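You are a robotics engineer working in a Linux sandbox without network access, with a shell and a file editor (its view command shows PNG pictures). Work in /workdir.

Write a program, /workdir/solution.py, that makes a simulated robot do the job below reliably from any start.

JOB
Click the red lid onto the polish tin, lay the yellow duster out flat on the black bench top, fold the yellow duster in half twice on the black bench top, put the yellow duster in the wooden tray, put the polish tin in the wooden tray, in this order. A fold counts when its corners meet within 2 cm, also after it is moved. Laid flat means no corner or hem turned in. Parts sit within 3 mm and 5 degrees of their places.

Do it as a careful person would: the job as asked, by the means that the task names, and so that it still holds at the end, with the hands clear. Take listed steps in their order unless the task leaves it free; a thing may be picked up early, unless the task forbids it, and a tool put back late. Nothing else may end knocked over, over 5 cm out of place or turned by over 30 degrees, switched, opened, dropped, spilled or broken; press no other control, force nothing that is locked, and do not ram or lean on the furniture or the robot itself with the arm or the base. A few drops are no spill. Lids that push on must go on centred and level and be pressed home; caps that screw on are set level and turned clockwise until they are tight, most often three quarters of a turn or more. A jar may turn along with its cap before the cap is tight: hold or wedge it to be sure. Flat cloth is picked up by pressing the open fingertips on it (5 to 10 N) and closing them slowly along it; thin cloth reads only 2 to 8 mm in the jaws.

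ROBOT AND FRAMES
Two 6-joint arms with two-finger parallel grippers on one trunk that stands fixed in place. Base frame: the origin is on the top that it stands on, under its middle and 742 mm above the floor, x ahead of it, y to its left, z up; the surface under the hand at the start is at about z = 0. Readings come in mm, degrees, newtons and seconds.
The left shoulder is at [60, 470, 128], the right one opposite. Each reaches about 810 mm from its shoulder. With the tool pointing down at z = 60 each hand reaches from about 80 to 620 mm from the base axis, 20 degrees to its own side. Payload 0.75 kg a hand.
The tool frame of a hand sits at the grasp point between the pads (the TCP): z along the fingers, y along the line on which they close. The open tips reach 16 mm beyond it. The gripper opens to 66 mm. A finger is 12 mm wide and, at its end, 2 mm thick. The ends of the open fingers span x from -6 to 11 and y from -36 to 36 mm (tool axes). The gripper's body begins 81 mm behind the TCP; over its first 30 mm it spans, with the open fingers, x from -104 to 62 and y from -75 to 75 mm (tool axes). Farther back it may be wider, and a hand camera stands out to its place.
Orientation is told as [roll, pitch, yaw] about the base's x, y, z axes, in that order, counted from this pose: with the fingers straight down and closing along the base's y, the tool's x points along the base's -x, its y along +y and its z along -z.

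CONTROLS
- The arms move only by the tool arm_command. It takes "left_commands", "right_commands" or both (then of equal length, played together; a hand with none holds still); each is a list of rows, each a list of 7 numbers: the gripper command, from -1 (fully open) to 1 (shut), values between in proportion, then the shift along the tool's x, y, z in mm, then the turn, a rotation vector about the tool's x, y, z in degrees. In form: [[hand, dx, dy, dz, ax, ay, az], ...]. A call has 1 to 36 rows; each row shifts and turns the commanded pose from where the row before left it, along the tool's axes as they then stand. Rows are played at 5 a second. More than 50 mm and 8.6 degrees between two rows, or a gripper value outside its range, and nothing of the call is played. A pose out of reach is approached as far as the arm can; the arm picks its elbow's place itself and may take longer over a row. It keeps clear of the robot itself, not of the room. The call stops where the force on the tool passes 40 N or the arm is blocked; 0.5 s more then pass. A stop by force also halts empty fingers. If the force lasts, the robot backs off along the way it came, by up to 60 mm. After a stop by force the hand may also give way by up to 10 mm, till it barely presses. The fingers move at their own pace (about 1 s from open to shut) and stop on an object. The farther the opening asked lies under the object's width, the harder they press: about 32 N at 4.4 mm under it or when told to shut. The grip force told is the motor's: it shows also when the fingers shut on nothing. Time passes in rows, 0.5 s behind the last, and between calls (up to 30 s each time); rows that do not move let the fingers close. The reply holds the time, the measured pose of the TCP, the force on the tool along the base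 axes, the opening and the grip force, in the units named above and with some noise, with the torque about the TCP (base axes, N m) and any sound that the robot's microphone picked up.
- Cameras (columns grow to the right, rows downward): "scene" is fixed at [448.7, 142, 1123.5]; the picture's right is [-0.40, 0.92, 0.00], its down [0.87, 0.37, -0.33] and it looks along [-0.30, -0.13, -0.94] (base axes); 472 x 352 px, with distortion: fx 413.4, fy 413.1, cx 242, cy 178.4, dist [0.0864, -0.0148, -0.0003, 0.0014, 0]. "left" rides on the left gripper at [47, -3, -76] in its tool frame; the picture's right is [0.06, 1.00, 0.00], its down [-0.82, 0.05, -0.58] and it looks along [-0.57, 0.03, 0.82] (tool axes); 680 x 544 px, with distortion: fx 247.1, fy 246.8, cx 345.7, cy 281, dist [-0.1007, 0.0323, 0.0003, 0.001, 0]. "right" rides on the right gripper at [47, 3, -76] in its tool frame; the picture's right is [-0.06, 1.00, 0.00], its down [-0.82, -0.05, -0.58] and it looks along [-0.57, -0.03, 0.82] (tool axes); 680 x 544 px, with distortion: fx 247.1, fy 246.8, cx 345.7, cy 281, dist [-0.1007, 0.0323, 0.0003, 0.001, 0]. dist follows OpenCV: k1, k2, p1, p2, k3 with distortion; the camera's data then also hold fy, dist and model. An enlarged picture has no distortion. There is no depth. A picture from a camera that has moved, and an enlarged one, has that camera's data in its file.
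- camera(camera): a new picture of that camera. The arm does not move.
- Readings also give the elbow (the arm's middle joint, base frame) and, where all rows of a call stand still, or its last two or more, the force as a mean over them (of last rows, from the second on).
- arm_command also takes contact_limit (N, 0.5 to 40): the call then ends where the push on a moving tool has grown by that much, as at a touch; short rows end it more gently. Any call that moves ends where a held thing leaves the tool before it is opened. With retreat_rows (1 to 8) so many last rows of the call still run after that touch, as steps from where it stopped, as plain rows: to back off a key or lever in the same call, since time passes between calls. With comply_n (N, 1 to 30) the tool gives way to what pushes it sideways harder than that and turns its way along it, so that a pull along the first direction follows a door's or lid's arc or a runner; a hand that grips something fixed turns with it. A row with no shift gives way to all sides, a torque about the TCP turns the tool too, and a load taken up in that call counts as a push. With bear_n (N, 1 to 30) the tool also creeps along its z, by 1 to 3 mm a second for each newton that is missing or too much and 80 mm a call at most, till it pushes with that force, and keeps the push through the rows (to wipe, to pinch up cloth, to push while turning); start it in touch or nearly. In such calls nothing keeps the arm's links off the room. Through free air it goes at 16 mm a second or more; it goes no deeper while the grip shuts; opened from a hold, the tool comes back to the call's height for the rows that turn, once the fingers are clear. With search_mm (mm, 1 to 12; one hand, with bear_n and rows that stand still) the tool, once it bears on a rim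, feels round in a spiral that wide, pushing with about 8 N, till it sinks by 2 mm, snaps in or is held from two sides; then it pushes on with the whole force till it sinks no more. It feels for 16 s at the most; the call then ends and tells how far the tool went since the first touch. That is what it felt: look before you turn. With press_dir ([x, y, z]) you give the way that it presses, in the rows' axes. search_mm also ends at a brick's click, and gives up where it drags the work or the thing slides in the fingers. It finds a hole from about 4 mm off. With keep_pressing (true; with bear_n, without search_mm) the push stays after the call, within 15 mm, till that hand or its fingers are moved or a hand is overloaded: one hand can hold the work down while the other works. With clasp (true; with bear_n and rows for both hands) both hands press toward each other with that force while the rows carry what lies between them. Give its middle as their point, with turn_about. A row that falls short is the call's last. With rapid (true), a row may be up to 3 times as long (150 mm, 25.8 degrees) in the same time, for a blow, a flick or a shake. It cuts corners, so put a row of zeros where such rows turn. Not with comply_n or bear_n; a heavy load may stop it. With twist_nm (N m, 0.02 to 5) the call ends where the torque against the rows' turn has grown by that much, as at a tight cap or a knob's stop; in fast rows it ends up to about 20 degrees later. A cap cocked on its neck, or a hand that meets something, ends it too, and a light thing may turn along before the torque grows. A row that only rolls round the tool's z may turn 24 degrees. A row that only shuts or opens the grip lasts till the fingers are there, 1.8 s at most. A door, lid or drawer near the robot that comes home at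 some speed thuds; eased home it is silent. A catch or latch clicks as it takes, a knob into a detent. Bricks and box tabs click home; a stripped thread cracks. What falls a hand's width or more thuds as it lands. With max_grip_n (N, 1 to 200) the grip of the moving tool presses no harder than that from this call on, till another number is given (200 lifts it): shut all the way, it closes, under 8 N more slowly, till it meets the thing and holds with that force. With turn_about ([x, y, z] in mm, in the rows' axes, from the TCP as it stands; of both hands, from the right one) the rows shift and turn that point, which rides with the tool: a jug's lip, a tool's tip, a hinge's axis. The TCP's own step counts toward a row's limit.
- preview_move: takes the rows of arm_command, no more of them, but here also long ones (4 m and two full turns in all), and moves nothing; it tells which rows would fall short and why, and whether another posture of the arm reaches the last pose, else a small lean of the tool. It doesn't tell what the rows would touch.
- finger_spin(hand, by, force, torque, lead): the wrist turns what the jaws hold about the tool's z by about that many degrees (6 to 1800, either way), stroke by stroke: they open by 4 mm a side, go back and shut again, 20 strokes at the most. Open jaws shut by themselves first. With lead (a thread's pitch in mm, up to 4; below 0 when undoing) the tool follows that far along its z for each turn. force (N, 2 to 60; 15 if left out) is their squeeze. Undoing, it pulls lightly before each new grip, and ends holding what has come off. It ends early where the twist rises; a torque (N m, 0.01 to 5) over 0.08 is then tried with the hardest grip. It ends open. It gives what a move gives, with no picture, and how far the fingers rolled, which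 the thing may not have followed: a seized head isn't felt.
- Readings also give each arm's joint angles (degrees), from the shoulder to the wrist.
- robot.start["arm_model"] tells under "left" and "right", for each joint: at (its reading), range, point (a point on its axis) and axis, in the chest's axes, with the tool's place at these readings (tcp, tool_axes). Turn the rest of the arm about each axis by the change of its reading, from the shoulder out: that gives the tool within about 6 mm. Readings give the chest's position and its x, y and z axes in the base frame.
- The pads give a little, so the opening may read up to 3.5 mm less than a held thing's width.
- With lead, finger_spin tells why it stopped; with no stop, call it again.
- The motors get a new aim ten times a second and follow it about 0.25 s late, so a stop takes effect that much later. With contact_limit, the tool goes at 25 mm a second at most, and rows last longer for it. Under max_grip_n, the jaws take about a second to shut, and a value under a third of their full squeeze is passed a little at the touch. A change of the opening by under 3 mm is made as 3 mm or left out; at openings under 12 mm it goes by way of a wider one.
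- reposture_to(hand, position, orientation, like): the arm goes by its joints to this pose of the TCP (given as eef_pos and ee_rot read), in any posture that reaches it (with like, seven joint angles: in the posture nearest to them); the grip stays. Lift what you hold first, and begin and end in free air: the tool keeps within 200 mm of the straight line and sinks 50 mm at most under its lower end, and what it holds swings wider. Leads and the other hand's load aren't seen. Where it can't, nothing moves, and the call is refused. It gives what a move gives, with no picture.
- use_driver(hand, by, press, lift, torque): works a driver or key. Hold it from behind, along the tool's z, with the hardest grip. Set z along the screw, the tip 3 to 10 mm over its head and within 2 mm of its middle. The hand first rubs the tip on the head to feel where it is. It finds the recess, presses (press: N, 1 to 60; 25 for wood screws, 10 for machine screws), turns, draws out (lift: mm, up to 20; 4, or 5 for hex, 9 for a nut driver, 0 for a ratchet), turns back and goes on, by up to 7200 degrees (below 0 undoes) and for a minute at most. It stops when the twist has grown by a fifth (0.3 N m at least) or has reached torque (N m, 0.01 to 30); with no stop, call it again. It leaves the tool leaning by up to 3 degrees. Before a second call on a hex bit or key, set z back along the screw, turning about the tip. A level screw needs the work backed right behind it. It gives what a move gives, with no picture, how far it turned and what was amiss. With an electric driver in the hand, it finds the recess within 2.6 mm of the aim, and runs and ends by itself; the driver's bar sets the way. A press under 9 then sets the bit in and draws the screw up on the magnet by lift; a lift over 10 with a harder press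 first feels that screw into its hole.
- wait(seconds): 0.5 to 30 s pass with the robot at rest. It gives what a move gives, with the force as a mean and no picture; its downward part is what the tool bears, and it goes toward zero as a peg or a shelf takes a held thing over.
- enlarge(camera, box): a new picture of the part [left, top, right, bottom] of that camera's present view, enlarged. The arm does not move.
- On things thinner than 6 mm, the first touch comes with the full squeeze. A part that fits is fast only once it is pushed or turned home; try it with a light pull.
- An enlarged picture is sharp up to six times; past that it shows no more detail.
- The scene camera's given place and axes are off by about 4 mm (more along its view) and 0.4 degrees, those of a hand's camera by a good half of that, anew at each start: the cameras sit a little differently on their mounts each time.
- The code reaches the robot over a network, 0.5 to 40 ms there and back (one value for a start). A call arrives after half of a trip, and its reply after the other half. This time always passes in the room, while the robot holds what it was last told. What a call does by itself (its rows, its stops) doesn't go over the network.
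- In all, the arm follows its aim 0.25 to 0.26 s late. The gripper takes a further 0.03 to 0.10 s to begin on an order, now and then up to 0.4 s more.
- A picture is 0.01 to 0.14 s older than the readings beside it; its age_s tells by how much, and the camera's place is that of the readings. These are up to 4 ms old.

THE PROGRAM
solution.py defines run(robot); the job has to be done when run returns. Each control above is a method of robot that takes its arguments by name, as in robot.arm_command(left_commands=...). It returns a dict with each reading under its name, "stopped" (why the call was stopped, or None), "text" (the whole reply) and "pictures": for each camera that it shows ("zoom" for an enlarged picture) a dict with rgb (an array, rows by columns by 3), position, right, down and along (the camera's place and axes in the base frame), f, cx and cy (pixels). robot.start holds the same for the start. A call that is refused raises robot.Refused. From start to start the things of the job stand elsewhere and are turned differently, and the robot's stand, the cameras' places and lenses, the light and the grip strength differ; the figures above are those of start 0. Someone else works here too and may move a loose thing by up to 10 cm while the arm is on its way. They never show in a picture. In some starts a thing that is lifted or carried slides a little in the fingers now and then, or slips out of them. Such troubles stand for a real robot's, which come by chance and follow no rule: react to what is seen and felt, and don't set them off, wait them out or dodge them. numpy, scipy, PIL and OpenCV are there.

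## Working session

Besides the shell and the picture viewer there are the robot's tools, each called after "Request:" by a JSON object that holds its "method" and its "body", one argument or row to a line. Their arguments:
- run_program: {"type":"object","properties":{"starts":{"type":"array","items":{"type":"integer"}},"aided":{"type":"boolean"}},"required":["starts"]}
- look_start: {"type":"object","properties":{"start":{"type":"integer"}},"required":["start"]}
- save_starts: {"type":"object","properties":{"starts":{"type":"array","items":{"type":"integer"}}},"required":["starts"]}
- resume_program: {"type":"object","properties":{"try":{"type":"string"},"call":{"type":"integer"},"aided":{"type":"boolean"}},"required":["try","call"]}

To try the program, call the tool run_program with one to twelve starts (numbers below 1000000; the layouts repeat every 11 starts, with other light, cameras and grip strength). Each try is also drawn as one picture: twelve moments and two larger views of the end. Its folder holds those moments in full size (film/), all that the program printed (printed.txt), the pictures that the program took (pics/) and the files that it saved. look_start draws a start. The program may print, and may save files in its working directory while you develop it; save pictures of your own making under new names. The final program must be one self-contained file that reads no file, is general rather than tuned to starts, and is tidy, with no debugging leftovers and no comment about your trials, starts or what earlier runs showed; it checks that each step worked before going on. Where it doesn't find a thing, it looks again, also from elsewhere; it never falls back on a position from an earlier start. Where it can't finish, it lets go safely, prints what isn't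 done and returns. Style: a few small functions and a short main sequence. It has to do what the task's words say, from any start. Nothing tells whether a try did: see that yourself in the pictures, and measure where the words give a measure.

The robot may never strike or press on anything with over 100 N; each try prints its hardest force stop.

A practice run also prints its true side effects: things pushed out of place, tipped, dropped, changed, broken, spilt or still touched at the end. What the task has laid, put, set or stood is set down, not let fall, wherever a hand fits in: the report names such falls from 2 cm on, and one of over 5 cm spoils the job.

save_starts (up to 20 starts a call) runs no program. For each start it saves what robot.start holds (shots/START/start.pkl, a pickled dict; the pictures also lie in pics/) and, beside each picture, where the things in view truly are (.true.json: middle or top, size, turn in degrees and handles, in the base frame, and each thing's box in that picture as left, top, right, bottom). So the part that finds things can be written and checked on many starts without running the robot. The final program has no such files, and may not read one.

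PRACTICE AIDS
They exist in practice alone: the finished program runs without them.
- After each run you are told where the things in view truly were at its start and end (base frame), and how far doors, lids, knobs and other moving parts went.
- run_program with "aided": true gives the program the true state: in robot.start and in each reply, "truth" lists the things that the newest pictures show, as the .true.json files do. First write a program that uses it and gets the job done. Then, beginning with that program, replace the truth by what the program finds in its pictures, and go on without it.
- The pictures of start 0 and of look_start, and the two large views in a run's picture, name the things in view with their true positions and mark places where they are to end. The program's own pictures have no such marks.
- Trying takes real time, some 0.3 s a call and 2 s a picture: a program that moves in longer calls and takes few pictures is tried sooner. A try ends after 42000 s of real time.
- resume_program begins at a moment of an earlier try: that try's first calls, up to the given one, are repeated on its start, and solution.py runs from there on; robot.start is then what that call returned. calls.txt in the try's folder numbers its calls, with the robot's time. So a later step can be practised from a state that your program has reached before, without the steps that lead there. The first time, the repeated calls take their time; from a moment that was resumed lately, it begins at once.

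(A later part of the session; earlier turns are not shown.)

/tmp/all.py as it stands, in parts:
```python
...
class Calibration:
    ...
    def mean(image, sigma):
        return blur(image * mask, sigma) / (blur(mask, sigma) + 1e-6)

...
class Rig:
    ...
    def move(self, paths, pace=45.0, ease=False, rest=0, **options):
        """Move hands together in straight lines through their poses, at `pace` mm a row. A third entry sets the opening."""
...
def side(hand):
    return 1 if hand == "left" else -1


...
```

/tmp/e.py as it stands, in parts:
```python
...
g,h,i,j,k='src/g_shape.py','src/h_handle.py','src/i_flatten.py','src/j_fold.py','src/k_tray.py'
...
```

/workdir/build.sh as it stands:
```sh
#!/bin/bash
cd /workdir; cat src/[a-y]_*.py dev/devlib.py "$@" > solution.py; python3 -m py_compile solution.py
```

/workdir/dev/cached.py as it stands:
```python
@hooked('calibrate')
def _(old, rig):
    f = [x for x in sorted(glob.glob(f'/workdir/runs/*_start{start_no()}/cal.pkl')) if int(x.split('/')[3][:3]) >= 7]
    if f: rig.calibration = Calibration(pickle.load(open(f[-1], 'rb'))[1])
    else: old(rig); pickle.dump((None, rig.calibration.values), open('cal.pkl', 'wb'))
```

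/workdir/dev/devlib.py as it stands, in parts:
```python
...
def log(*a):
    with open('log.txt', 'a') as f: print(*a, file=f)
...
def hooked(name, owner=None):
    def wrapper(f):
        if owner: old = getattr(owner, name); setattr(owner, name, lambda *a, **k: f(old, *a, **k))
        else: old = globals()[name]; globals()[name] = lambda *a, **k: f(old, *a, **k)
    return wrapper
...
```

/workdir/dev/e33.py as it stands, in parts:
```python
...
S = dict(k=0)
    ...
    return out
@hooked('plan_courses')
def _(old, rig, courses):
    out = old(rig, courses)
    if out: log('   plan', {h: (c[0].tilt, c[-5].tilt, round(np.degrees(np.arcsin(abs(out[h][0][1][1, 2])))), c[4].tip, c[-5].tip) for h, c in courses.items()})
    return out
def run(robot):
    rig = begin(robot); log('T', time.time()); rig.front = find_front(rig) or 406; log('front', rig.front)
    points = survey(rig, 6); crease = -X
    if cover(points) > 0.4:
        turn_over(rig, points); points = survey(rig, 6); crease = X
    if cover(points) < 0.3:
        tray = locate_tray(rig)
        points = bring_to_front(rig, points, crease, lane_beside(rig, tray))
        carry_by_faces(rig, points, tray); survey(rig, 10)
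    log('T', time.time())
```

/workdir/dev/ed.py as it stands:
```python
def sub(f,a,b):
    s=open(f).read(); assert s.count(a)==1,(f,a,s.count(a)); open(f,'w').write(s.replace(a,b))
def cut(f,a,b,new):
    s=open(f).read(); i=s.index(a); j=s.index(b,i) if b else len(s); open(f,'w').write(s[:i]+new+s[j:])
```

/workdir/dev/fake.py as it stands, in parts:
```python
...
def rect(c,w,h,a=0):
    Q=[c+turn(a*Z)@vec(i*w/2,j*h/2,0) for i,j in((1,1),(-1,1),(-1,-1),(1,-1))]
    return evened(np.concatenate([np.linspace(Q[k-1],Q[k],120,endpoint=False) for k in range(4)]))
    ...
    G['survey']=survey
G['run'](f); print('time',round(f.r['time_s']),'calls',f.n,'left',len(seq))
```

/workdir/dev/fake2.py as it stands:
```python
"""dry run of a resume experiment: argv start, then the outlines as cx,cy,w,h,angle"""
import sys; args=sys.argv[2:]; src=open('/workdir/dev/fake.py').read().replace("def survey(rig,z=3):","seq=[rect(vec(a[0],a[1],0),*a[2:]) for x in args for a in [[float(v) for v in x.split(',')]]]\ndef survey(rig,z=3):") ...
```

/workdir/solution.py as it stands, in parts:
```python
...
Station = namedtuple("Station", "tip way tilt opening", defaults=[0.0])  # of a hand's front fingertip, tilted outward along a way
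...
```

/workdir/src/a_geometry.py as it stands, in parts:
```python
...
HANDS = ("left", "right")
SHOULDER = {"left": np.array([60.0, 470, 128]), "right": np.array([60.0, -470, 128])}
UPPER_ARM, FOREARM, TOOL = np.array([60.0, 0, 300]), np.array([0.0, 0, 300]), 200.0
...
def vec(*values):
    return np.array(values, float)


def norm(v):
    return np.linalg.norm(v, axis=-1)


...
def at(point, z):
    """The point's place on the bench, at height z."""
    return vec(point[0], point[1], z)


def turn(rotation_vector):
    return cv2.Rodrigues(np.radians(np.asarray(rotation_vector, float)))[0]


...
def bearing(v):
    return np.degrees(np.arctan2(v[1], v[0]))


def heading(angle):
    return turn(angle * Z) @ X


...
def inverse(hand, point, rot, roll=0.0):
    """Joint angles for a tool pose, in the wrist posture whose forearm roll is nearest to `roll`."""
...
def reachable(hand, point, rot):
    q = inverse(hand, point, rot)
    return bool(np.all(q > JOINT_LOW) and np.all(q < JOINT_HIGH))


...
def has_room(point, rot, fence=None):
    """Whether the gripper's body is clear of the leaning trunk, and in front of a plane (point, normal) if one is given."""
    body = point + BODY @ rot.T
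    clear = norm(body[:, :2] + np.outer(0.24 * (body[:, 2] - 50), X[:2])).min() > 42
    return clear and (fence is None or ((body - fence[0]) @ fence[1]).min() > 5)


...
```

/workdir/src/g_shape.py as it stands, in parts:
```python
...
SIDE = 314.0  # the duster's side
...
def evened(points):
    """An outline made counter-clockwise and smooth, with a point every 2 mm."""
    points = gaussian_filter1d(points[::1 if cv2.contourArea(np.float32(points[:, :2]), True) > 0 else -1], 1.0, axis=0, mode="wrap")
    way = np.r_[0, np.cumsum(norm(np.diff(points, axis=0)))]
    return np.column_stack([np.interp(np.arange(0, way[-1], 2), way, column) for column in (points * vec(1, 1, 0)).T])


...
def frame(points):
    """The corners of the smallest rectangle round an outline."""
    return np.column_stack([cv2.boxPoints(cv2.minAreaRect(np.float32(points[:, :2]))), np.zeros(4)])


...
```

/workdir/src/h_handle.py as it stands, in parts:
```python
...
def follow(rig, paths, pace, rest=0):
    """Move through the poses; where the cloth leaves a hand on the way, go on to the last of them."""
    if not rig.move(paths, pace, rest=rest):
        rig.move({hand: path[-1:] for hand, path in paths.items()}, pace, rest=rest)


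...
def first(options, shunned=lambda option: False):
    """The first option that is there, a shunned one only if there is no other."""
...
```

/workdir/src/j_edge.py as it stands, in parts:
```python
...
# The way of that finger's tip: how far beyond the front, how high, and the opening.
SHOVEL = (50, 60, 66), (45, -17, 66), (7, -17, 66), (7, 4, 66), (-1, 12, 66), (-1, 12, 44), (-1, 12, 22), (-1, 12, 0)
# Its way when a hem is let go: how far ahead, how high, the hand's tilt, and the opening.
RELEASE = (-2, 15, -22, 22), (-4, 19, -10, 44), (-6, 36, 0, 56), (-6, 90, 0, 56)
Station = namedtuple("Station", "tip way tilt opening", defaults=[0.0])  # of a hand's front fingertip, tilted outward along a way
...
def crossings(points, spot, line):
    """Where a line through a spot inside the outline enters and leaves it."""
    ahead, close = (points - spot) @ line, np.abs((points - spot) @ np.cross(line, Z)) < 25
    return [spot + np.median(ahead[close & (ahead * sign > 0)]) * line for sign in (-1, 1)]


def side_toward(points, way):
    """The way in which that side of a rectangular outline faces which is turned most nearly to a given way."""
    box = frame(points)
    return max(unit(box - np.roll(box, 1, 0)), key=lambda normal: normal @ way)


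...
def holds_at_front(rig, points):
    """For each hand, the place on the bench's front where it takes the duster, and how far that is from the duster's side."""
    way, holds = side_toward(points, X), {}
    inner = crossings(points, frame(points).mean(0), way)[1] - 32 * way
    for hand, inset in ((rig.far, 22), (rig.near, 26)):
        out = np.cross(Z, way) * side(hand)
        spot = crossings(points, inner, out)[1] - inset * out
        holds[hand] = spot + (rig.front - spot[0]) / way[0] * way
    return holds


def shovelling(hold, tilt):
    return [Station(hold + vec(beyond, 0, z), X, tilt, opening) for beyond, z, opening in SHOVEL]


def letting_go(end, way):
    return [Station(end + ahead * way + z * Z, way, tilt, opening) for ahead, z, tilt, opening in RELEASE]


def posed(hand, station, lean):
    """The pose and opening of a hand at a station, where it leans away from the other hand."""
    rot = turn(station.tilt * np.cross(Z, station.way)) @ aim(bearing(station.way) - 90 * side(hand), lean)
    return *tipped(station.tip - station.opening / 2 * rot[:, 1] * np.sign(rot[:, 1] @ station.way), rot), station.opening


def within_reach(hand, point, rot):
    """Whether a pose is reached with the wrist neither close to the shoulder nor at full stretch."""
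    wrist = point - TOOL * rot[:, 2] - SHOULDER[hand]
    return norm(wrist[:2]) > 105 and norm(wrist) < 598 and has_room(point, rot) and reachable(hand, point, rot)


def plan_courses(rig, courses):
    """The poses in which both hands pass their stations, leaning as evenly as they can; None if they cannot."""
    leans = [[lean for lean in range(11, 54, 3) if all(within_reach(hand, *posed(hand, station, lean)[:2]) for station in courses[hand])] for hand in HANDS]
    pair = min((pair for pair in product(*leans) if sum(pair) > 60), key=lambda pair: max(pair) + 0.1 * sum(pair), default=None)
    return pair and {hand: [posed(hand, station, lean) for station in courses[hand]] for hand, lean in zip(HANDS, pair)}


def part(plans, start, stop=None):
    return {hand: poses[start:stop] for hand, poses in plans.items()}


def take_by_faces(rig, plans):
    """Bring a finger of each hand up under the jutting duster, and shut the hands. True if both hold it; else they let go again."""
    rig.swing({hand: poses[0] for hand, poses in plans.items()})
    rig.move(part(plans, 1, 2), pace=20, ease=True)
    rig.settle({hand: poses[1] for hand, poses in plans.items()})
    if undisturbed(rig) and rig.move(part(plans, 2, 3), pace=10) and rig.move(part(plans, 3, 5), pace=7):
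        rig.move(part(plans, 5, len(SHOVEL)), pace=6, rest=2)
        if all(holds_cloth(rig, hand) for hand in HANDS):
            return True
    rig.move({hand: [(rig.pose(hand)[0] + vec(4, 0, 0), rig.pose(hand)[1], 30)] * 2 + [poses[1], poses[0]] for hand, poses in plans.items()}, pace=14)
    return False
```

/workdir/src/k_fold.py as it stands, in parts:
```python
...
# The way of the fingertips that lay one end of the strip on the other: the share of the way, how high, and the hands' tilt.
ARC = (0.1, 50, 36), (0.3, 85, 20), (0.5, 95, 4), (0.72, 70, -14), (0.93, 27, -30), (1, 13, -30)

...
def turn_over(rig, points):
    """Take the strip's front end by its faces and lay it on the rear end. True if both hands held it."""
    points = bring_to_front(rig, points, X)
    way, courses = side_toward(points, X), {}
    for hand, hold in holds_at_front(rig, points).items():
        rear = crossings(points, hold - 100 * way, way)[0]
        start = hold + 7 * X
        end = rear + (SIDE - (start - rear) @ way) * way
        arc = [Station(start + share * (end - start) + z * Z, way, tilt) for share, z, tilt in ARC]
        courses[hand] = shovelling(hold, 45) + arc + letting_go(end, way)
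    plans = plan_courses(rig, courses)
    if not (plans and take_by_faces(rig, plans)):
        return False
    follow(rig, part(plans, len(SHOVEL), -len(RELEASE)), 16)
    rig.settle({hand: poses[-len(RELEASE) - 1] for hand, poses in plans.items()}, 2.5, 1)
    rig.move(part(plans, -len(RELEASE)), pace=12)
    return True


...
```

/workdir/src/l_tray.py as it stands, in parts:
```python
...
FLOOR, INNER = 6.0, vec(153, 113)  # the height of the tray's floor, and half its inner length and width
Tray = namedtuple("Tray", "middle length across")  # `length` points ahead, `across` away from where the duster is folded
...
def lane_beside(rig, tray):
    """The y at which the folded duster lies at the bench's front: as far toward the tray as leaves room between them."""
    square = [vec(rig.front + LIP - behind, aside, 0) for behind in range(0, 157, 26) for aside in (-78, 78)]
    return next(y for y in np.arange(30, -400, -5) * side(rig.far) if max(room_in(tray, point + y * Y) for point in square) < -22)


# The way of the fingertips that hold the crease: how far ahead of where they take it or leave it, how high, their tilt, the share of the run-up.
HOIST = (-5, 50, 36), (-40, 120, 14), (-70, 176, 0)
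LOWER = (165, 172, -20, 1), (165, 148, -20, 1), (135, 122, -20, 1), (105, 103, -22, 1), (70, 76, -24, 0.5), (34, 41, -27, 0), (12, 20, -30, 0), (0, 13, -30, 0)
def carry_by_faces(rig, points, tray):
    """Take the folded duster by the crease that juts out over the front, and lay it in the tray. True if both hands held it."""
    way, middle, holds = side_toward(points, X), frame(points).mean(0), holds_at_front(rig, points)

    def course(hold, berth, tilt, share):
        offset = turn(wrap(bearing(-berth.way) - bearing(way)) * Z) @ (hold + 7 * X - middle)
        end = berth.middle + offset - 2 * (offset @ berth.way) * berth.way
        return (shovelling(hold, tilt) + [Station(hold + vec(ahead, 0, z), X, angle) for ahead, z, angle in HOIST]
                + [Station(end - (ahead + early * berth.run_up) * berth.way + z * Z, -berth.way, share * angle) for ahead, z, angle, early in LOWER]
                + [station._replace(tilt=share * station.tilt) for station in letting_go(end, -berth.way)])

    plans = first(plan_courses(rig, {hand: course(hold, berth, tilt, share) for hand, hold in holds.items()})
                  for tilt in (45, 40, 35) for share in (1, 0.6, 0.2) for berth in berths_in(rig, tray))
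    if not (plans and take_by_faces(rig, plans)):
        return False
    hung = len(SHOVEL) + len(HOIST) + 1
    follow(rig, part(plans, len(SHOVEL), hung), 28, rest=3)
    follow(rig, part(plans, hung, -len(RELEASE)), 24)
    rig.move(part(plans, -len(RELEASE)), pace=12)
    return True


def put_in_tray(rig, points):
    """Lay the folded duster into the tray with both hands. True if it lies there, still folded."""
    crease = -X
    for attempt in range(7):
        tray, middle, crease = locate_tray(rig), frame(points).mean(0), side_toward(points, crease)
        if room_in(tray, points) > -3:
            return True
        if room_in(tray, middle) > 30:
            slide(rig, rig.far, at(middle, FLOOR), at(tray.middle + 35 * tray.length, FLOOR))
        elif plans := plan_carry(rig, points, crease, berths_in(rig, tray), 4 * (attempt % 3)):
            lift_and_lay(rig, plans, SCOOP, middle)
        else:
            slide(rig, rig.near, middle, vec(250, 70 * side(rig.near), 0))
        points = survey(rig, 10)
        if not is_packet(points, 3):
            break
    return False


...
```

```bash
cd /workdir && python3 - <<'E'
import sys; sys.path.insert(0,'dev')
from ed import *
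f='src/j_edge.py'
sub(f,"np.cross(line, Z)) < 25","np.cross(line, Z)) < 12")
cut(f,'def within_reach','def part(','''def within_reach(hand, point, rot):
    """Whether a pose is reached with the wrist bent, and neither close to the shoulder nor at full stretch."""
    wrist = point - TOOL * rot[:, 2] - SHOULDER[hand]
    return norm(wrist[:2]) > 105 and norm(wrist) < 598 and has_room(point, rot) and reachable(hand, point, rot) and inverse(hand, point, rot)[4] > 14


def lean_pairs(courses):
    """The pairs of leans with which the hands can pass their stations side by side."""
    leans = [[lean for lean in range(11, 54, 3) if all(within_reach(hand, *posed(hand, station, lean)[:2]) for station in courses[hand])] for hand in HANDS]
    return [vec(*pair) for pair in product(*leans) if sum(pair) > 60]


def part(plans, start, stop=None):
    return {hand: poses[start:stop] for hand, poses in plans.items()}


def plan_courses(courses, middle):
    """The poses in which both hands pass their stations; None if they cannot. Their leans may change a little at the middle station."""
    options = [(a, b) for a, b in product(lean_pairs(part(courses, 0, middle)), lean_pairs(part(courses, middle))) if np.abs(a - b).max() < 16]
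    if not options:
        return None
    before, after = min(options, key=lambda option: np.abs(option[0] - option[1]).sum() + np.max(option) + 0.1 * np.sum(option))
    return {hand: [posed(hand, station, (before if k < middle else after)[i]) for k, station in enumerate(courses[hand])] for i, hand in enumerate(HANDS)}


''')
s=open(f).read(); i=s.rindex('def part('); j=s.index('def take_by_faces'); open(f,'w').write(s[:i]+s[j:])
sub('src/k_fold.py','plan_courses(rig, courses)','plan_courses(courses, len(SHOVEL) + 2)')
sub('src/l_tray.py','''    plans = first(plan_courses(rig, {hand: course(hold, berth, tilt, share) for hand, hold in holds.items()})''','''    hung = len(SHOVEL) + len(HOIST)
    plans = first(plan_courses({hand: course(hold, berth, tilt, share) for hand, hold in holds.items()}, hung)''')
sub('src/l_tray.py','''    hung = len(SHOVEL) + len(HOIST) + 1
    follow(rig, part(plans, len(SHOVEL), hung), 28, rest=3)
    follow(rig, part(plans, hung, -len(RELEASE)), 24)''','''    follow(rig, part(plans, len(SHOVEL), hung + 1), 28, rest=3)
    follow(rig, part(plans, hung + 1, -len(RELEASE)), 24)''')
cut('dev/e33.py',"@hooked('plan_courses')","def run(","""@hooked('plan_courses')
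def _(old, courses, k):
    out = old(courses, k); S['k'] = 0
    if out: log('   plan', {h: (c[0].tilt, c[-5].tilt, [round(np.degrees(np.arcsin(abs(out[h][i][1][:, 2] @ np.cross(c[i].way, Z))))) for i in (0, -1)], c[4].tip, c[-5].tip, round(bearing(c[-1].way))) for h, c in courses.items()})
    return out
""")
E
cat > dev/dry33.sh <<'E'
for n in "$@"; do ( SEQ="[rect(vec(233,92*s,0),312,155,2),rect(vec(278,92*s,0),312,155,1),rect(vec(200,90*s,0),157,157,-2),rect(vec(355,lane_beside(type('R',(),dict(far='left',front=410)),tray),0),157,157,-1)]" python3 - $n > /tmp/dry_$n.txt 2>&1 <<'F'
import sys,re
src=open('/workdir/dev/fake.py').read().replace("G['run'](f)","G['find_front']=lambda rig:410.0\nG['run'](f)")
exec(src)
F
grep -E "plan|^<.*False" /tmp/dry_start$n/log.txt | cut -c1-250 >> /tmp/dry_$n.txt ) & done; wait; for n in "$@"; do echo == $n; cat /tmp/dry_$n.txt; done
E
./build.sh dev/cached.py dev/e33.py && bash dev/dry33.sh 11 12 13 14 15 16 17 19 9 10
```

```text
== 11
time 55 calls 26 left 8
< turn_over False
   plan {'left': (45, -30, [29, 20], array([409. ,  85.5,  12. ]), array([173.4, 291.7,  19. ]), 0), 'right': (45, -30, [44, 44], array([409. , -23.5,  12. ]), array([171.5, 182.7,  19. ]), 0)}
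== 12
time 55 calls 26 left 8
< turn_over False
   plan {'left': (45, -30, [29, 17], array([409. ,  85.5,  12. ]), array([103.7, 288.8,  19. ]), -6), 'right': (45, -30, [44, 44], array([409. , -23.5,  12. ]), array([ 90.5, 180.6,  19. ]), -6)}
== 13
time 55 calls 26 left 8
< turn_over False
   plan {'left': (45, -30, [35, 20], array([409. ,  50.5,  12. ]), array([169. , 281.3,  19. ]), -4), 'right': (45, -30, [41, 41], array([409. , -58.5,  12. ]), array([159.5, 172.7,  19. ]), -4)}
== 14
time 31 calls 17 left 8
< turn_over False
< carry_by_faces False
== 15
time 53 calls 26 left 8
< turn_over False
   plan {'left': (45, -18.0, [44, 38], array([409. ,   5.5,  12. ]), array([186.5, 237.9,  19. ]), -16), 'right': (45, -18.0, [26, 26], array([ 409. , -103.5,   12. ]), array([154.6, 133.6,  19. ]), -16)}
== 16
time 54 calls 26 left 8
< turn_over False
   plan {'left': (45, -6.0, [29, 26], array([409. ,  85.5,  12. ]), array([103.5, 274.2,  19. ]), 12), 'right': (45, -6.0, [53, 53], array([409. , -23.5,  12. ]), array([124.3, 167.1,  19. ]), 12)}
== 17
time 55 calls 26 left 8
< turn_over False
   plan {'left': (45, -30, [29, 20], array([409. ,  85.5,  12. ]), array([ 77.9, 284.1,  19. ]), -10), 'right': (45, -30, [41, 41], array([409. , -23.5,  12. ]), array([ 57.1, 177.1,  19. ]), -10)}
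== 19
time 55 calls 26 left 8
< turn_over False
   plan {'left': (45, -6.0, [32, 23], array([409. ,  65.5,  12. ]), array([101.8, 278. ,  19. ]), -8), 'right': (45, -6.0, [38, 38], array([409. , -43.5,  12. ]), array([ 84.8, 170.3,  19. ]), -8)}
== 9
time 56 calls 26 left 8
< turn_over False
   plan {'left': (45, -30, [32, 23], array([409. ,  75.5,  12. ]), array([159.9, 275.5,  19. ]), 2), 'right': (45, -30, [38, 38], array([409. , -33.5,  12. ]), array([161.8, 166.5,  19. ]), 2)}
== 10
time 55 calls 26 left 8
< turn_over False
   plan {'left': (45, -30, [29, 17], array([409. ,  85.5,  12. ]), array([103.3, 296.9,  19. ]), 8), 'right': (45, -30, [44, 44], array([409. , -23.5,  12. ]), array([116.6, 188.7,  19. ]), 8)}
```

```bash
cd /workdir && cat > /tmp/feas.py <<'E'
import runpy,os,sys
os.chdir('/tmp/dry_start16')
S=runpy.run_path('/workdir/solution.py'); G=S['run'].__globals__; globals().update({k:v for k,v in G.items() if not k.startswith('__')})
def why(hand,st):
    out=''
    for lean in range(5,60,3):
        p,R,_=posed(hand,st,lean); w=p-TOOL*R[:,2]-SHOULDER[hand]
        out+='F' if norm(w)>=598 else 'N' if norm(w[:2])<=105 else 'T' if not has_room(p,R) else 'J' if not reachable(hand,p,R) else 'S' if inverse(hand,p,R)[4]<=14 else '.'
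    return out
print('lean 5..59')
for y in (-35,-10,15,40):
    print('y',y)
    for t in (45,35,25): print(' front',t,why('left',Station(vec(455,y,-17),X,t,66)),why('right',Station(vec(455,y-109,-17),X,t,66)))
    for x in (143,190):
      for t in (-30,-15,0): print(' end',x,t,why('left',Station(vec(x,y,13),X,t)),why('right',Station(vec(x,y-109,13),X,t)))
E
python3 /tmp/feas.py
```

```text
lean 5..59
y -35
 front 45 FFFFFFFFFFFFFFJ.... FFJ................
 front 35 FFFFFFFFFFFJ....... ...................
 front 25 FFFFFFFFF.......... ...................
 end 143 -30 TTTTTTTTTTTTTTTTTTT .........SSSSSSSSSS
 end 143 -15 ..........SSSSSSSSS ........SSSSSSSSSSS
 end 143 0 ...........SSSSSSSS .........SSSSSSSSSS
 end 190 -30 ...........SSSSSSSS ........SSSSSSSSSSS
 end 190 -15 ..........SSSSSSSSS .......SSSSSSSSSSSS
 end 190 0 .............SSSSSS ............SSSSSSS
y -10
 front 45 FFFFFFFFFFFFJ...... FFFFJ..............
 front 35 FFFFFFFFFF......... J..................
 front 25 FFFFFFFJ........... ...................
 end 143 -30 TTTTTTTTTTTTTTTTTTT TT.......SSSSSSSSSS
 end 143 -15 ..........SSSSSSSSS ........SSSSSSSSSSS
 end 143 0 ...........SSSSSSSS .........SSSSSSSSSS
 end 190 -30 ...........SSSSSSSS ........SSSSSSSSSSS
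 end 190 -15 ..........SSSSSSSSS .......SSSSSSSSSSSS
 end 190 0 .............SSSSSS ............SSSSSSS
y 15
 front 45 FFFFFFFFFFJ........ FFFFFJ.............
 front 35 FFFFFFFFJ.......... FFJ................
 front 25 FFFFFJ............. ...................
 end 143 -30 TTTTTTTTTTTTTTTTTTS TTTTTT...SSSSSSSSSS
 end 143 -15 ..........SSSSSSSSS ........SSSSSSSSSSS
 end 143 0 ..........SSSSSSSSS .........SSSSSSSSSS
 end 190 -30 ..........SSSSSSSSS .........SSSSSSSSSS
 end 190 -15 .........SSSSSSSSSS ........SSSSSSSSSSS
 end 190 0 .............SSSSSS ............SSSSSSS
y 40
 front 45 FFFFFFFFFJ......... FFFFFFFJ...........
 front 35 FFFFFFJ............ FFFFJ..............
 front 25 FFFJ............... F..................
 end 143 -30 TTTTTTTTTTTTTTSSSSS TTTTTTTTTTSSSSSSSSS
 end 143 -15 .........SSSSSSSSSS .........SSSSSSSSSS
 end 143 0 ..........SSSSSSSSS ..........SSSSSSSSS
 end 190 -30 ..........SSSSSSSSS .........SSSSSSSSSS
 end 190 -15 .........SSSSSSSSSS ........SSSSSSSSSSS
 end 190 0 .............SSSSSS ............SSSSSSS
```

```bash
cd /workdir && python3 - <<'E'
import sys; sys.path.insert(0,'dev')
from ed import *
f='src/j_edge.py'
sub(f,"(50, 60, 66), (45, -17, 66)","(36, 60, 66), (36, -17, 66)")
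sub(f,"the hand's tilt, and the opening.\nRELEASE = (-2, 15, -22, 22), (-4, 19, -10, 44), (-6, 36, 0, 56), (-6, 90, 0, 56)","the share of the hand's tilt, and the opening.\nRELEASE = (-2, 15, 0.7, 22), (-4, 19, 0.3, 44), (-6, 36, 0, 56), (-6, 90, 0, 56)")
cut(f,'def letting_go','def posed','''def letting_go(last):
    return [Station(last.tip + ahead * last.way + (z - 13) * Z, last.way, share * last.tilt, opening) for ahead, z, share, opening in RELEASE]


''')
f='src/k_fold.py'
sub(f,"ARC = (0.1, 50, 36), (0.3, 85, 20), (0.5, 95, 4), (0.72, 70, -14), (0.93, 27, -30), (1, 13, -30)","ARC = (0.1, 50, 30), (0.3, 85, 16), (0.5, 95, 4), (0.72, 70, -10), (0.93, 27, -18), (1, 13, -18)")
cut(f,'    way, courses = side_toward(points, X), {}','    if not (plans and take','''    way, holds = side_toward(points, X), holds_at_front(rig, points)

    def course(hold, tilt):
        start, rear = hold + 7 * X, crossings(points, hold - 100 * way, way)[0]
        end = rear + (SIDE - (start - rear) @ way) * way
        arc = [Station(start + share * (end - start) + z * Z, way, angle) for share, z, angle in ARC]
        return shovelling(hold, tilt) + arc + letting_go(arc[-1])

    plans = first(plan_courses({hand: course(hold, tilt) for hand, hold in holds.items()}, len(SHOVEL) + 2) for tilt in (45, 40, 35))
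''')
f='src/l_tray.py'
cut(f,'        return (shovelling(hold, tilt) +','    hung = ','''        up = [Station(hold + vec(ahead, 0, z), X, angle) for ahead, z, angle in HOIST]
        down = [Station(end - (ahead + early * berth.run_up) * berth.way + z * Z, -berth.way, share * angle) for ahead, z, angle, early in LOWER]
        return shovelling(hold, tilt) + up + down + letting_go(down[-1])

''')
sub(f,"HOIST = (-5, 50, 36)","HOIST = (-5, 50, 32)")
E
./build.sh dev/cached.py dev/e33.py && bash dev/dry33.sh 11 12 13 14 15 16 17 19 9 10
cat > /tmp/feas2.py <<'E'
exec(open('/tmp/feas.py').read().split("print('lean")[0])
L=heading(5); tray=Tray(vec(78,219,0),L,-np.cross(L,Z))
for along in (50,65):
  for aside in (0,20):
    for ang in (0,-8,-16,-24):
        m=tray.middle+along*L-aside*tray.across; w=heading(5+ang)
        print(along,aside,ang,m)
        for t in (-25,-8):
          for ahead,z in ((200,172),(70,76),(0,19),(-6,96)):
            print('    ',t,ahead,*[why(h,Station(m+(ahead-61)*w+o*np.cross(Z,w)+z*Z,w,t)) for h,o in (('left',56),('right',-52))])
E
python3 /tmp/feas2.py | head -75
```

```text
== 11
time 54 calls 26 left 8
< turn_over False
   plan {'left': (45, -30, [26, 20], array([409. ,  85.5,  12. ]), array([173.4, 291.7,  19. ]), 0), 'right': (45, -30, [44, 44], array([409. , -23.5,  12. ]), array([171.5, 182.7,  19. ]), 0)}
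== 12
time 55 calls 26 left 8
< turn_over False
   plan {'left': (45, -30, [26, 17], array([409. ,  85.5,  12. ]), array([103.7, 288.8,  19. ]), -6), 'right': (45, -30, [44, 44], array([409. , -23.5,  12. ]), array([ 90.5, 180.6,  19. ]), -6)}
== 13
time 54 calls 26 left 8
< turn_over False
   plan {'left': (45, -30, [32, 20], array([409. ,  50.5,  12. ]), array([169. , 281.3,  19. ]), -4), 'right': (45, -30, [41, 41], array([409. , -58.5,  12. ]), array([159.5, 172.7,  19. ]), -4)}
== 14
time 31 calls 17 left 8
< turn_over False
< carry_by_faces False
== 15
time 53 calls 26 left 8
< turn_over False
   plan {'left': (45, -30, [38, 23], array([409. ,   5.5,  12. ]), array([173. , 233.3,  19. ]), -4), 'right': (45, -30, [38, 38], array([ 409. , -103.5,   12. ]), array([163.5, 124.7,  19. ]), -4)}
== 16
time 54 calls 26 left 8
< turn_over False
   plan {'left': (45, -6.0, [26, 26], array([409. ,  85.5,  12. ]), array([103.5, 274.2,  19. ]), 12), 'right': (45, -6.0, [53, 53], array([409. , -23.5,  12. ]), array([124.3, 167.1,  19. ]), 12)}
== 17
time 55 calls 26 left 8
< turn_over False
   plan {'left': (45, -30, [26, 20], array([409. ,  85.5,  12. ]), array([ 77.9, 284.1,  19. ]), -10), 'right': (45, -30, [41, 41], array([409. , -23.5,  12. ]), array([ 57.1, 177.1,  19. ]), -10)}
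== 19
time 54 calls 26 left 8
< turn_over False
   plan {'left': (45, -6.0, [29, 23], array([409. ,  65.5,  12. ]), array([101.8, 278. ,  19. ]), -8), 'right': (45, -6.0, [38, 38], array([409. , -43.5,  12. ]), array([ 84.8, 170.3,  19. ]), -8)}
== 9
time 56 calls 26 left 8
< turn_over False
   plan {'left': (45, -30, [26, 23], array([409. ,  75.5,  12. ]), array([159.9, 275.5,  19. ]), 2), 'right': (45, -30, [38, 38], array([409. , -33.5,  12. ]), array([161.8, 166.5,  19. ]), 2)}
== 10
time 54 calls 26 left 8
< turn_over False
   plan {'left': (45, -30, [26, 17], array([409. ,  85.5,  12. ]), array([103.3, 296.9,  19. ]), 8), 'right': (45, -30, [44, 44], array([409. , -23.5,  12. ]), array([116.6, 188.7,  19. ]), 8)}
50 0 0 [127.8 223.4   0. ]
     -25 200 ................... FFFFFFFFF..........
     -25 70 .......NNNNNNNNNNNN FFFF...........SSSS
     -25 0 ...........JNNNNNNN FFJ.....TTTTTTTTTTT
     -25 -6 ............NNNNNNN FFFF...TTTTTTTTTTTT
     -8 200 ................... FFFFFFFFFFFJ.......
     -8 70 .......NNNNNNNNNNNN FFFFF...........SSS
     -8 0 ........NNNNNNNNNNN FFF....TTTTTTTTTTTT
     -8 -6 ........NNNNNNNNNNN FFFFJ...TTTTTTTTTTT
50 0 -8 [127.8 223.4   0. ]
     -25 200 ................... FFFFFFFF..........S
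     -25 70 ......NNNNNNNNNNNNN FFFFF............SS
     -25 0 ........NNNNNNNNNNN FFFFJ......TTTTTTTT
     -25 -6 .........NNNNNNNNNN FFFFFF.....TTTTTTTT
     -8 200 ................... FFFFFFFFFJ.........
     -8 70 ........NNNNNNNNNNN FFFFF..........SSSS
     -8 0 ......NNNNNNNNNNNNN FFFF........TTTTTTT
     -8 -6 ......NNNNNNNNNNNNN FFFFFF.....TTTTTTTT
50 0 -16 [127.8 223.4   0. ]
     -25 200 ................... FFFFFFF...........S
     -25 70 ......NNNNNNNNNNNNN FFFFFF..........TTT
     -25 0 .....NNNNNNNNNNNNNN FFFFFFF........TTTT
     -25 -6 ......NNNNNNNNNNNNN FFFFFFFFJ.........T
     -8 200 ................... FFFFFFFJ..........S
     -8 70 ............NNNNN.J FFFFFJ...........SS
     -8 0 .....NNNNNNNNNNNNNN FFFFFJ...........TT
     -8 -6 .....NNNNNNNNNNNNNN FFFFFFF..........TT
50 0 -24 [127.8 223.4   0. ]
     -25 200 ................... FFFFFFJ............
     -25 70 ......NNNNNNNNNNNJJ FFFFFFFJ...........
     -25 0 ...NNNNNNNNNNNNNNNN FFFFFFFFFJ.........
     -25 -6 ...NNNNNNNNNNNNNNNN FFFFFFFFFFF........
     -8 200 ................... FFFFFFJ...........S
     -8 70 ................... FFFFFF.............
     -8 0 .....NNNNNNNNNNNNNN FFFFFFFJ...........
     -8 -6 ....NNNNNNNNNNNNNNN FFFFFFFFF..........
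50 20 0 [129.6 203.4   0. ]
     -25 200 ................... FFFFFFFJ...........
     -25 70 .........NNNNNNNNNN FF............SSSSS
     -25 0 ............JNNNNNN F...TTTTTTTTTTTTTTT
     -25 -6 ..............NNNNN FFJ.TTTTTTTTTTTTTTT
     -8 200 ................... FFFFFFFFFJ.........
     -8 70 ..........NNNNNNNNN FFF............SSSS
     -8 0 ..........NNNNNNNNN FJ..TTTTTTTTTTTTTTT
     -8 -6 ..........NNNNNNNNN FFF..TTTTTTTTTTTTTT
50 20 -8 [129.6 203.4   0. ]
     -25 200 ................... FFFFFF...........SS
     -25 70 ........NNNNNNNNNNN FFF..............SS
     -25 0 .........JNNNNNNNNN FFF....TTTTTTTTTTTT
     -25 -6 ..........NNNNNNNNN FFFFJ..TTTTTTTTTTTT
     -8 200 ................... FFFFFFFJ...........
     -8 70 ...........NNNNNNNN FFFJ...........SSSS
     -8 0 ........NNNNNNNNNNN FFJ.....TTTTTTTTTTT
     -8 -6 ........NNNNNNNNNNN FFFF...TTTTTTTTTTTT
50 20 -16 [129.6 203.4   0. ]
     -25 200 ................... FFFFFJ............S
     -25 70 ........NNNNNNNNNNN FFFF.......TTTTTTTT
     -25 0 .......NNNNNNNNNNNN FFFFF.....TTTTTTTTT
     -25 -6 .......NNNNNNNNNNNN FFFFFFJ.....TTTTTTT
     -8 200 ................... FFFFFF............S
     -8 70 ................... FFFJ..........TTTTT
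     -8 0 .......NNNNNNNNNNNN FFFJ......TTTTTTTTT
     -8 -6 .......NNNNNNNNNNNN FFFFFJ.....TTTTTTTT
50 20 -24 [129.6 203.4   0. ]
     -25 200 ................... FFFFF..............
     -25 70 .........NNNNNNNJJJ FFFFFJ........TTTTT
     -25 0 .....NNNNNNNNNNNNNN FFFFFFFJ.....TTTTTT
     -25 -6 .....NNNNNNNNNNNNNN FFFFFFFFF......TTTT
     -8 200 ................... FFFFF.............S
     -8 70 ................... FFFF..........TTTTT
     -8 0 .......NNNNNNNNNNNN FFFFFJ.......TTTTTT
     -8 -6 .......NNNNNNNNNNNN FFFFFFF.......TTTTT
65 0 0 [142.8 224.7   0. ]
     -25 200 ................... FFFFFFFFFJ.........
     -25 70 .......NNNNNNNNNNNN FFFF...........SSSS
```

```bash
cd /workdir && python3 - <<'E'
import sys; sys.path.insert(0,'dev')
from ed import *
f='src/j_edge.py'
sub(f,"- 90 * side(hand), lean)","- 90 * side(hand) * np.sign(station.way[0]), lean)")
sub(f,"""    return [vec(*pair) for pair in product(*leans) if sum(pair) > 60]""","""    apart = norm(courses["left"][0].tip - courses["right"][0].tip)
    return [vec(*pair) for pair in product(*leans) if apart + sum(97 * np.sin(a) - 104 * np.cos(a) for a in np.radians(pair)) > 19]""")
sub(f,"(rig.far, 22), (rig.near, 26)","(rig.far, 18), (rig.near, 23)")
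sub(f,"range(11, 54, 3)","range(11, 54, 2)")
sub(f,"np.abs(a - b).max() < 16","np.abs(a - b).max() < 15")
f='src/l_tray.py'
cut(f,"# The way of the fingertips that hold the crease","def put_in_tray",'''# The way of the fingertips that hold the crease: how far ahead of where they take it, or short of where they leave it, how high, and their tilt.
HOIST = (-5, 50, 32), (-40, 120, 14), (-70, 176, 0)
LOWER = (160, 172, -10), (160, 148, -10), (135, 124, -14), (105, 103, -18), (70, 76, -22), (34, 41, -27), (12, 20, -30), (0, 13, -30)


def places_in(rig, tray):
    """Places for the folded duster that leave one end of the tray free, each with the way along which it is laid."""
    return [(at(tray.middle + along * tray.length - aside * tray.across, FLOOR), sign * turn(angle * side(rig.near) * Z) @ tray.length)
            for aside, angle in ((0, 0), (12, 0), (5, 7), (5, -7), (20, 0), (5, 13), (5, -13))
            for along in sorted((-44, -22, 22, 44), key=lambda along: abs(tray.middle[0] + along - 180)) for sign in (1, -1)]


def carry_by_faces(rig, points, tray):
    """Take the folded duster by the crease that juts out over the front, and lay it in the tray. True if both hands held it."""
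    facing, middle, holds = side_toward(points, X), frame(points).mean(0), holds_at_front(rig, points)

    def course(hold, place, way, tilt, share):
        ahead, aside = np.array([facing, np.cross(Z, facing)]) @ (hold + 7 * X - middle)
        end = place + ahead * way + aside * np.cross(Z, way) * np.sign(way[0])
        up = [Station(hold + vec(beyond, 0, z), X, angle) for beyond, z, angle in HOIST]
        down = [Station(end - short * way + z * Z, -way, share * angle) for short, z, angle in LOWER]
        return shovelling(hold, tilt) + up + down + letting_go(down[-1])

    hung = len(SHOVEL) + len(HOIST)
    plans = first(plan_courses({hand: course(hold, *place, tilt, share) for hand, hold in holds.items()}, hung)
                  for tilt, share in ((45, 1), (45, 0.5), (38, 0.7), (35, 0.2)) for place in places_in(rig, tray))
    if not (plans and take_by_faces(rig, plans)):
        return False
    follow(rig, part(plans, len(SHOVEL), hung + 1), 28, rest=3)
    follow(rig, part(plans, hung + 1, -len(RELEASE)), 24)
    rig.move(part(plans, -len(RELEASE)), pace=12)
    return True


''')
E
./build.sh dev/cached.py dev/e33.py && time bash dev/dry33.sh 11 12 13 14 15 16 17 19 9 10
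cat > /tmp/feas3.py <<'E'
exec(open('/tmp/feas.py').read().split("print('lean")[0])
for h,y in (('left',-32),('right',-148)):
    hold=vec(410,y,0); start=hold+7*X; end=vec(140,y,0)
    arc=[Station(start + share * (end - start) + z * Z, X, angle) for share, z, angle in ARC]
    for st in shovelling(hold,35)+arc+letting_go(arc[-1]): print(h,st.tip,st.tilt,why(h,st))
E
python3 /tmp/feas3.py
```

```text
== 11
time 55 calls 26 left 8
< turn_over False
   plan {'left': (45, -30, [23, 21], array([409. ,  89.5,  12. ]), array([224.5, 300.1,  19. ]), -174), 'right': (45, -30, [41, 41], array([409. , -26.5,  12. ]), array([238.7, 184.9,  19. ]), -174)}
== 12
time 55 calls 26 left 8
< turn_over False
   plan {'left': (45, -30, [23, 23], array([409. ,  89.5,  12. ]), array([236. , 301.3,  19. ]), -174), 'right': (45, -30, [43, 43], array([409. , -26.5,  12. ]), array([250.2, 186.1,  19. ]), -174)}
== 13
time 55 calls 26 left 8
< turn_over False
   plan {'left': (45, -30, [31, 27], array([409. ,  54.5,  12. ]), array([249.1, 279.8,  19. ]), 176), 'right': (45, -30, [29, 29], array([409. , -61.5,  12. ]), array([243. , 163.9,  19. ]), 176)}
== 14
t 39.6 right TRUNK [ 41.5 152.7 190.8]
time 55 calls 26 left 8
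< turn_over False
   plan {'left': (45, -30, [23, 21], array([409. ,  89.5,  12. ]), array([191.9, 266.4,  19. ]), 171), 'right': (45, -30, [35, 35], array([409. , -26.5,  12. ]), array([175.8, 151.5,  19. ]), 171)}
== 15
time 54 calls 26 left 8
< turn_over False
   plan {'left': (45, -30, [37, 37], array([409. ,   9.5,  12. ]), array([253.1, 231.8,  19. ]), 176), 'right': (45, -30, [21, 21], array([ 409. , -106.5,   12. ]), array([247. , 115.9,  19. ]), 176)}
== 16
time 55 calls 26 left 8
< turn_over False
   plan {'left': (45, -30, [23, 23], array([409. ,  89.5,  12. ]), array([191.1, 301.5,  19. ]), -162), 'right': (45, -30, [53, 53], array([409. , -26.5,  12. ]), array([228.9, 191.8,  19. ]), -162)}
== 17
t 39.8 right TRUNK [ 44.8 148.3 190.8]
time 55 calls 26 left 8
< turn_over False
   plan {'left': (45, -30, [23, 21], array([409. ,  89.5,  12. ]), array([188.2, 273.6,  19. ]), 175), 'right': (45, -30, [35, 35], array([409. , -26.5,  12. ]), array([180.1, 157.9,  19. ]), 175)}
== 19
time 55 calls 26 left 8
< turn_over False
   plan {'left': (45, -30, [27, 25], array([409. ,  69.5,  12. ]), array([234.5, 285.8,  19. ]), -176), 'right': (45, -30, [37, 37], array([409. , -46.5,  12. ]), array([244.6, 170.2,  19. ]), -176)}
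== 9
time 56 calls 26 left 8
< turn_over False
   plan {'left': (45, -30, [25, 25], array([409. ,  79.5,  12. ]), array([225.1, 290.2,  19. ]), -166), 'right': (45, -30, [49, 49], array([409. , -36.5,  12. ]), array([255.2, 178.2,  19. ]), -166)}
== 10
time 55 calls 26 left 8
< turn_over False
   plan {'left': (45, -30, [23, 15], array([409. ,  89.5,  12. ]), array([220.1, 327.5,  19. ]), -172), 'right': (45, -30, [51, 51], array([409. , -26.5,  12. ]), array([238.3, 212.9,  19. ]), -172)}
left [446. -32.  60.] 35 FFFFFFFFFFFJ.......
left [446. -32. -17.] 35 FFFFFFFFFFJ........
left [417. -32. -17.] 35 FFFFFFFFJ..........
left [417. -32.   4.] 35 FFFFFFFFJ..........
left [409. -32.  12.] 35 FFFFFFFJ...........
left [409. -32.  12.] 35 FFFFFFFFJ..........
left [409. -32.  12.] 35 FFFFFFFFF..........
left [409. -32.  12.] 35 FFFFFFFFFJ.........
left [389.3 -32.   50. ] 30 FFFFFFFJ...........
left [333.9 -32.   85. ] 16 FF.................
left [278.5 -32.   95. ] 4 ..................S
left [217.6 -32.   70. ] -10 .............SSSSSS
left [159.4 -32.   27. ] -18 ...........SSSSSSSS
left [140. -32.  13.] -18 ..........TSSTTSSSS
left [138. -32.  15.] -12.6 ..........SSSSSSSSS
left [136. -32.  19.] -5.3999999999999995 ..........SSSSSSSSS
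left [134. -32.  36.] 0 ...........SSSSSSSS
left [134. -32.  90.] 0 .............SSSSSS
right [ 446. -148.   60.] 35 ...................
right [ 446. -148.  -17.] 35 ...................
right [ 417. -148.  -17.] 35 ...................
right [ 417. -148.    4.] 35 ...................
right [ 409. -148.   12.] 35 ...................
right [ 409. -148.   12.] 35 ...................
right [ 409. -148.   12.] 35 ...................
right [ 409. -148.   12.] 35 ...................
right [ 389.3 -148.    50. ] 30 ...................
right [ 333.9 -148.    85. ] 16 ...................
right [ 278.5 -148.    95. ] 4 ...................
right [ 217.6 -148.    70. ] -10 ..............SSSSS
right [ 159.4 -148.    27. ] -18 ........SSSSSSSSSSS
right [ 140. -148.   13.] -18 ........SSSSSSSSSSS
right [ 138. -148.   15.] -12.6 ........SSSSSSSSSSS
right [ 136. -148.   19.] -5.3999999999999995 ........SSSSSSSSSSS
right [ 134. -148.   36.] 0 ..........SSSSSSSSS
right [ 134. -148.   90.] 0 ..............SSSSS
real	0m21.318s
user	0m38.124s
sys	0m1.429s
```

```bash
cd /workdir && cat > /tmp/feas4.py <<'E'
exec(open('/tmp/feas.py').read().split("print('lean")[0])
def rect(c,w,h,a=0):
    Q=[c+turn(a*Z)@vec(i*w/2,j*h/2,0) for i,j in((1,1),(-1,1),(-1,-1),(1,-1))]
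    return evened(np.concatenate([np.linspace(Q[k-1],Q[k],120,endpoint=False) for k in range(4)]))
G['bring_to_front']=lambda rig,p,*a:p
def pc(courses,k):
    for h in HANDS:
        for st in courses[h][::2]: print(h,st.tip,st.tilt,why(h,st))
    print(len(lean_pairs(part(courses,0,k))),lean_pairs(part(courses,k)))
G['plan_courses']=pc
rig=type('R',(),dict(near='right',far='left',front=410))
turn_over(rig,rect(vec(278,-92,0),312,155,1))
E
python3 /tmp/feas4.py | tail -20
```

```text
Traceback (most recent call last):
  File "/tmp/feas4.py", line 12, in <module>
    turn_over(rig,rect(vec(278,-92,0),312,155,1))
    ~~~~~~~~~^^^^^^^^^^^^^^^^^^^^^^^^^^^^^^^^^^^^
  File "/workdir/solution.py", line 1798, in <lambda>
    else: old = globals()[name]; globals()[name] = lambda *a, **k: f(old, *a, **k)
                                                                   ~^^^^^^^^^^^^^^
  File "/workdir/solution.py", line 1803, in _
    log(f'> {name} {now(rig)}', *[x if not isinstance(x, np.ndarray) or x.size < 4 else '.' for x in a if not isinstance(x, (dict, list, Tray))]); out = old(rig, *a, **k)
                    ~~~^^^^^
  File "/workdir/solution.py", line 1779, in now
    def now(rig): return f"t={rig.reading['time_s']:.0f}"
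                              ^^^^^^^^^^^
AttributeError: type object 'R' has no attribute 'reading'
```

```bash
cd /workdir && sed -i "s/front=410))/front=410,reading={'time_s':0}))/" /tmp/feas4.py; python3 /tmp/feas4.py | tail -20
```

```text
132 []
left [446.  -30.2  60. ] 35 FFFFFFFFFFFJ.......
left [417.  -30.2 -17. ] 35 FFFFFFFF...........
left [409.  -30.2  12. ] 35 FFFFFFFJ...........
left [409.  -30.2  12. ] 35 FFFFFFFFF..........
left [389.2 -30.7  50. ] 30 FFFFFFFJ...........
left [278.  -32.6  95. ] 4 ..................S
left [158.4 -34.6  27. ] -18 ...........SSSSSSSS
left [136.9 -35.   15. ] -12.6 TTTT..T.TTTTSSSTTTS
left [132.9 -35.   36. ] 0 ...........SSSSSSSS
right [ 446.  -144.2   60. ] 35 ...................
right [ 417.  -144.2  -17. ] 35 ...................
right [ 409.  -144.2   12. ] 35 ...................
right [ 409.  -144.2   12. ] 35 ...................
right [ 389.6 -144.7   50. ] 30 ...................
right [ 280.  -146.5   95. ] 4 ...................
right [ 162.1 -148.5   27. ] -18 ........SSSSSSSSSSS
right [ 140.9 -148.9   15. ] -12.6 ........SSSSSSSSSSS
right [ 136.9 -149.    36. ] 0 ..........SSSSSSSSS
172 []
```

```bash
cd /workdir && python3 - <<'E'
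import sys; sys.path.insert(0,'dev')
from ed import *
f='src/k_fold.py'
sub(f,"def course(hold, tilt):","def course(hold, tilt, steepest):")
sub(f,"z * Z, way, angle) for share","z * Z, way, max(angle, steepest)) for share")
sub(f,"course(hold, tilt) for hand, hold in holds.items()}, len(SHOVEL) + 2) for tilt in (45, 40, 35))","course(hold, tilt, steepest) for hand, hold in holds.items()}, len(SHOVEL) + 2)\n                  for tilt in (45, 40, 35) for steepest in (-18, -12, -6))")
E
./build.sh dev/cached.py dev/e33.py && time bash dev/dry33.sh 12 14; cat /tmp/dry_start12/log.txt | cut -c1-200
```

```text
== 12
time 76 calls 34 left 8
   plan {'left': (45, -12, [45, 33], array([409. , -30.2,  12. ]), array([138.9, -34.9,  13. ]), 1), 'right': (45, -12, [23, 23], array([ 409. , -144.2,   12. ]), array([ 142.9, -148.9,   13. ]), 1)}
   plan {'left': (45, -30, [23, 23], array([409. ,  89.5,  12. ]), array([236. , 301.3,  19. ]), -174), 'right': (45, -30, [43, 43], array([409. , -26.5,  12. ]), array([250.2, 186.1,  19. ]), -174)}
== 14
t 60.4 right TRUNK [ 41.5 152.7 190.8]
time 76 calls 34 left 8
   plan {'left': (45, -12, [45, 33], array([409. , -30.2,  12. ]), array([138.9, -34.9,  13. ]), 1), 'right': (45, -12, [23, 23], array([ 409. , -144.2,   12. ]), array([ 142.9, -148.9,   13. ]), 1)}
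   plan {'left': (45, -30, [23, 21], array([409. ,  89.5,  12. ]), array([191.9, 266.4,  19. ]), 171), 'right': (45, -30, [35, 35], array([409. , -26.5,  12. ]), array([175.8, 151.5,  19. ]), 171)}
T 1798832946.1588614
front 410.0
survey t=2 13
> turn_over t=2 .
> slide t=2 right [311.  -89.3   0. ] [356. -92.   0.] -1.9999997134846363
< slide True
survey t=15 12
   plan {'left': (45, -12, [45, 33], array([409. , -30.2,  12. ]), array([138.9, -34.9,  13. ]), 1), 'right': (45, -12, [23, 23], array([ 409. , -144.2,   12. ]), array([ 142.9, -148.9,   13. ]), 1)}
> take_by_faces t=15
   goal [[393.7, -30.2, 6.3], [393.7, -144.2, 6.3]]
   duster a_under t=20 tips [[393.7, -30.2, 6.3], [393.7, -144.2, 6.3]] w=[66.0, 66.0]
   goal [[385.7, -30.2, 35.3], [385.7, -144.2, 35.3]]
   duster b_raised t=22 tips [[385.7, -30.2, 35.3], [385.7, -144.2, 35.3]] w=[66.0, 66.0]
   goal [[409.0, -30.2, 12.0], [409.0, -144.2, 12.0]]
   duster c_shut t=24 tips [[409.0, -30.2, 12.0], [409.0, -144.2, 12.0]] w=[3, 3]
< take_by_faces True
   goal [[138.9, -34.9, 13.0], [142.9, -148.9, 13.0]]
   duster e_down t=29 tips [[138.9, -34.9, 13.0], [142.9, -148.9, 13.0]] w=[3, 3]
< turn_over True
survey t=36 11
> slide t=36 right [200.5 -90.    0. ] [356.  30.   0.] 1.9999987652314126
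< slide True
survey t=52 10
> carry_by_faces t=52 .
   plan {'left': (45, -30, [23, 23], array([409. ,  89.5,  12. ]), array([236. , 301.3,  19. ]), -174), 'right': (45, -30, [43, 43], array([409. , -26.5,  12. ]), array([250.2, 186.1,  19. ]), -174)}
> take_by_faces t=52
   goal [[393.7, 89.5, 6.3], [393.7, -26.5, 6.3]]
   duster a_under t=57 tips [[393.7, 89.5, 6.3], [393.7, -26.5, 6.3]] w=[66.0, 66.0]
   goal [[385.7, 89.5, 35.3], [385.7, -26.5, 35.3]]
   duster b_raised t=59 tips [[385.7, 89.5, 35.3], [385.7, -26.5, 35.3]] w=[66.0, 66.0]
   goal [[409.0, 89.5, 12.0], [409.0, -26.5, 12.0]]
   duster c_shut t=61 tips [[409.0, 89.5, 12.0], [409.0, -26.5, 12.0]] w=[3, 3]
< take_by_faces True
   goal [[76.9, 284.5, 178.0], [91.1, 169.4, 178.0]]
   duster d_hang t=66 tips [[76.9, 284.5, 178.0], [91.1, 169.4, 178.0]] w=[3, 3]
   goal [[236.0, 301.3, 19.0], [250.2, 186.1, 19.0]]
   duster e_down t=69 tips [[236.0, 301.3, 19.0], [250.2, 186.1, 19.0]] w=[3, 3]
< carry_by_faces True
survey t=76 9
T 1798832948.010993
real	0m7.026s
user	0m9.862s
sys	0m0.297s
```

Request:
{"method": "resume_program", "body": {
  "try": "054_start210",
  "call": 256,
  "aided": true
}}

```text
start 210: the program ran to its end; ended at 410 s after 92 calls; force stops 0; side effects: none; picture: runs/057_start210/film.png
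truly, at the start (base frame, mm): polish tin middle [333.0, -314.0, 18.0], turned 115.0 degrees; polish tin lid middle [254.0, -461.0, 7.0], turned 87.0 degrees; yellow duster middle [-141.0, -60.0, 23.0], its own corners [[-80.0, -84.0, 1.0], [-99.0, 50.0, 2.0], [-107.0, -101.0, 10.0], [-190.0, -171.0, 1.0]], 22% lying open; black bench top top [90.0, 0.0, 0.0], turned 90.0 degrees; wooden tray top [145.0, 232.0, 6.0], turned 97.0 degrees; wooden tray middle [145.0, 232.0, 14.0], turned 97.0 degrees
truly, at the end (base frame, mm): polish tin middle [283.0, -536.0, 18.0], turned 76.0 degrees; polish tin lid middle [283.0, -536.0, 33.0], turned 85.0 degrees; yellow duster middle [343.0, -96.0, -19.0], its own corners [[410.0, -168.0, -106.0], [411.0, -170.0, -104.0], [207.0, -173.0, 2.0], [206.0, -165.0, 1.0]], 36% lying open; black bench top top [90.0, 0.0, 0.0], turned 90.0 degrees; wooden tray top [145.0, 232.0, 6.0], turned 97.0 degrees; wooden tray middle [145.0, 232.0, 14.0], turned 97.0 degrees
```

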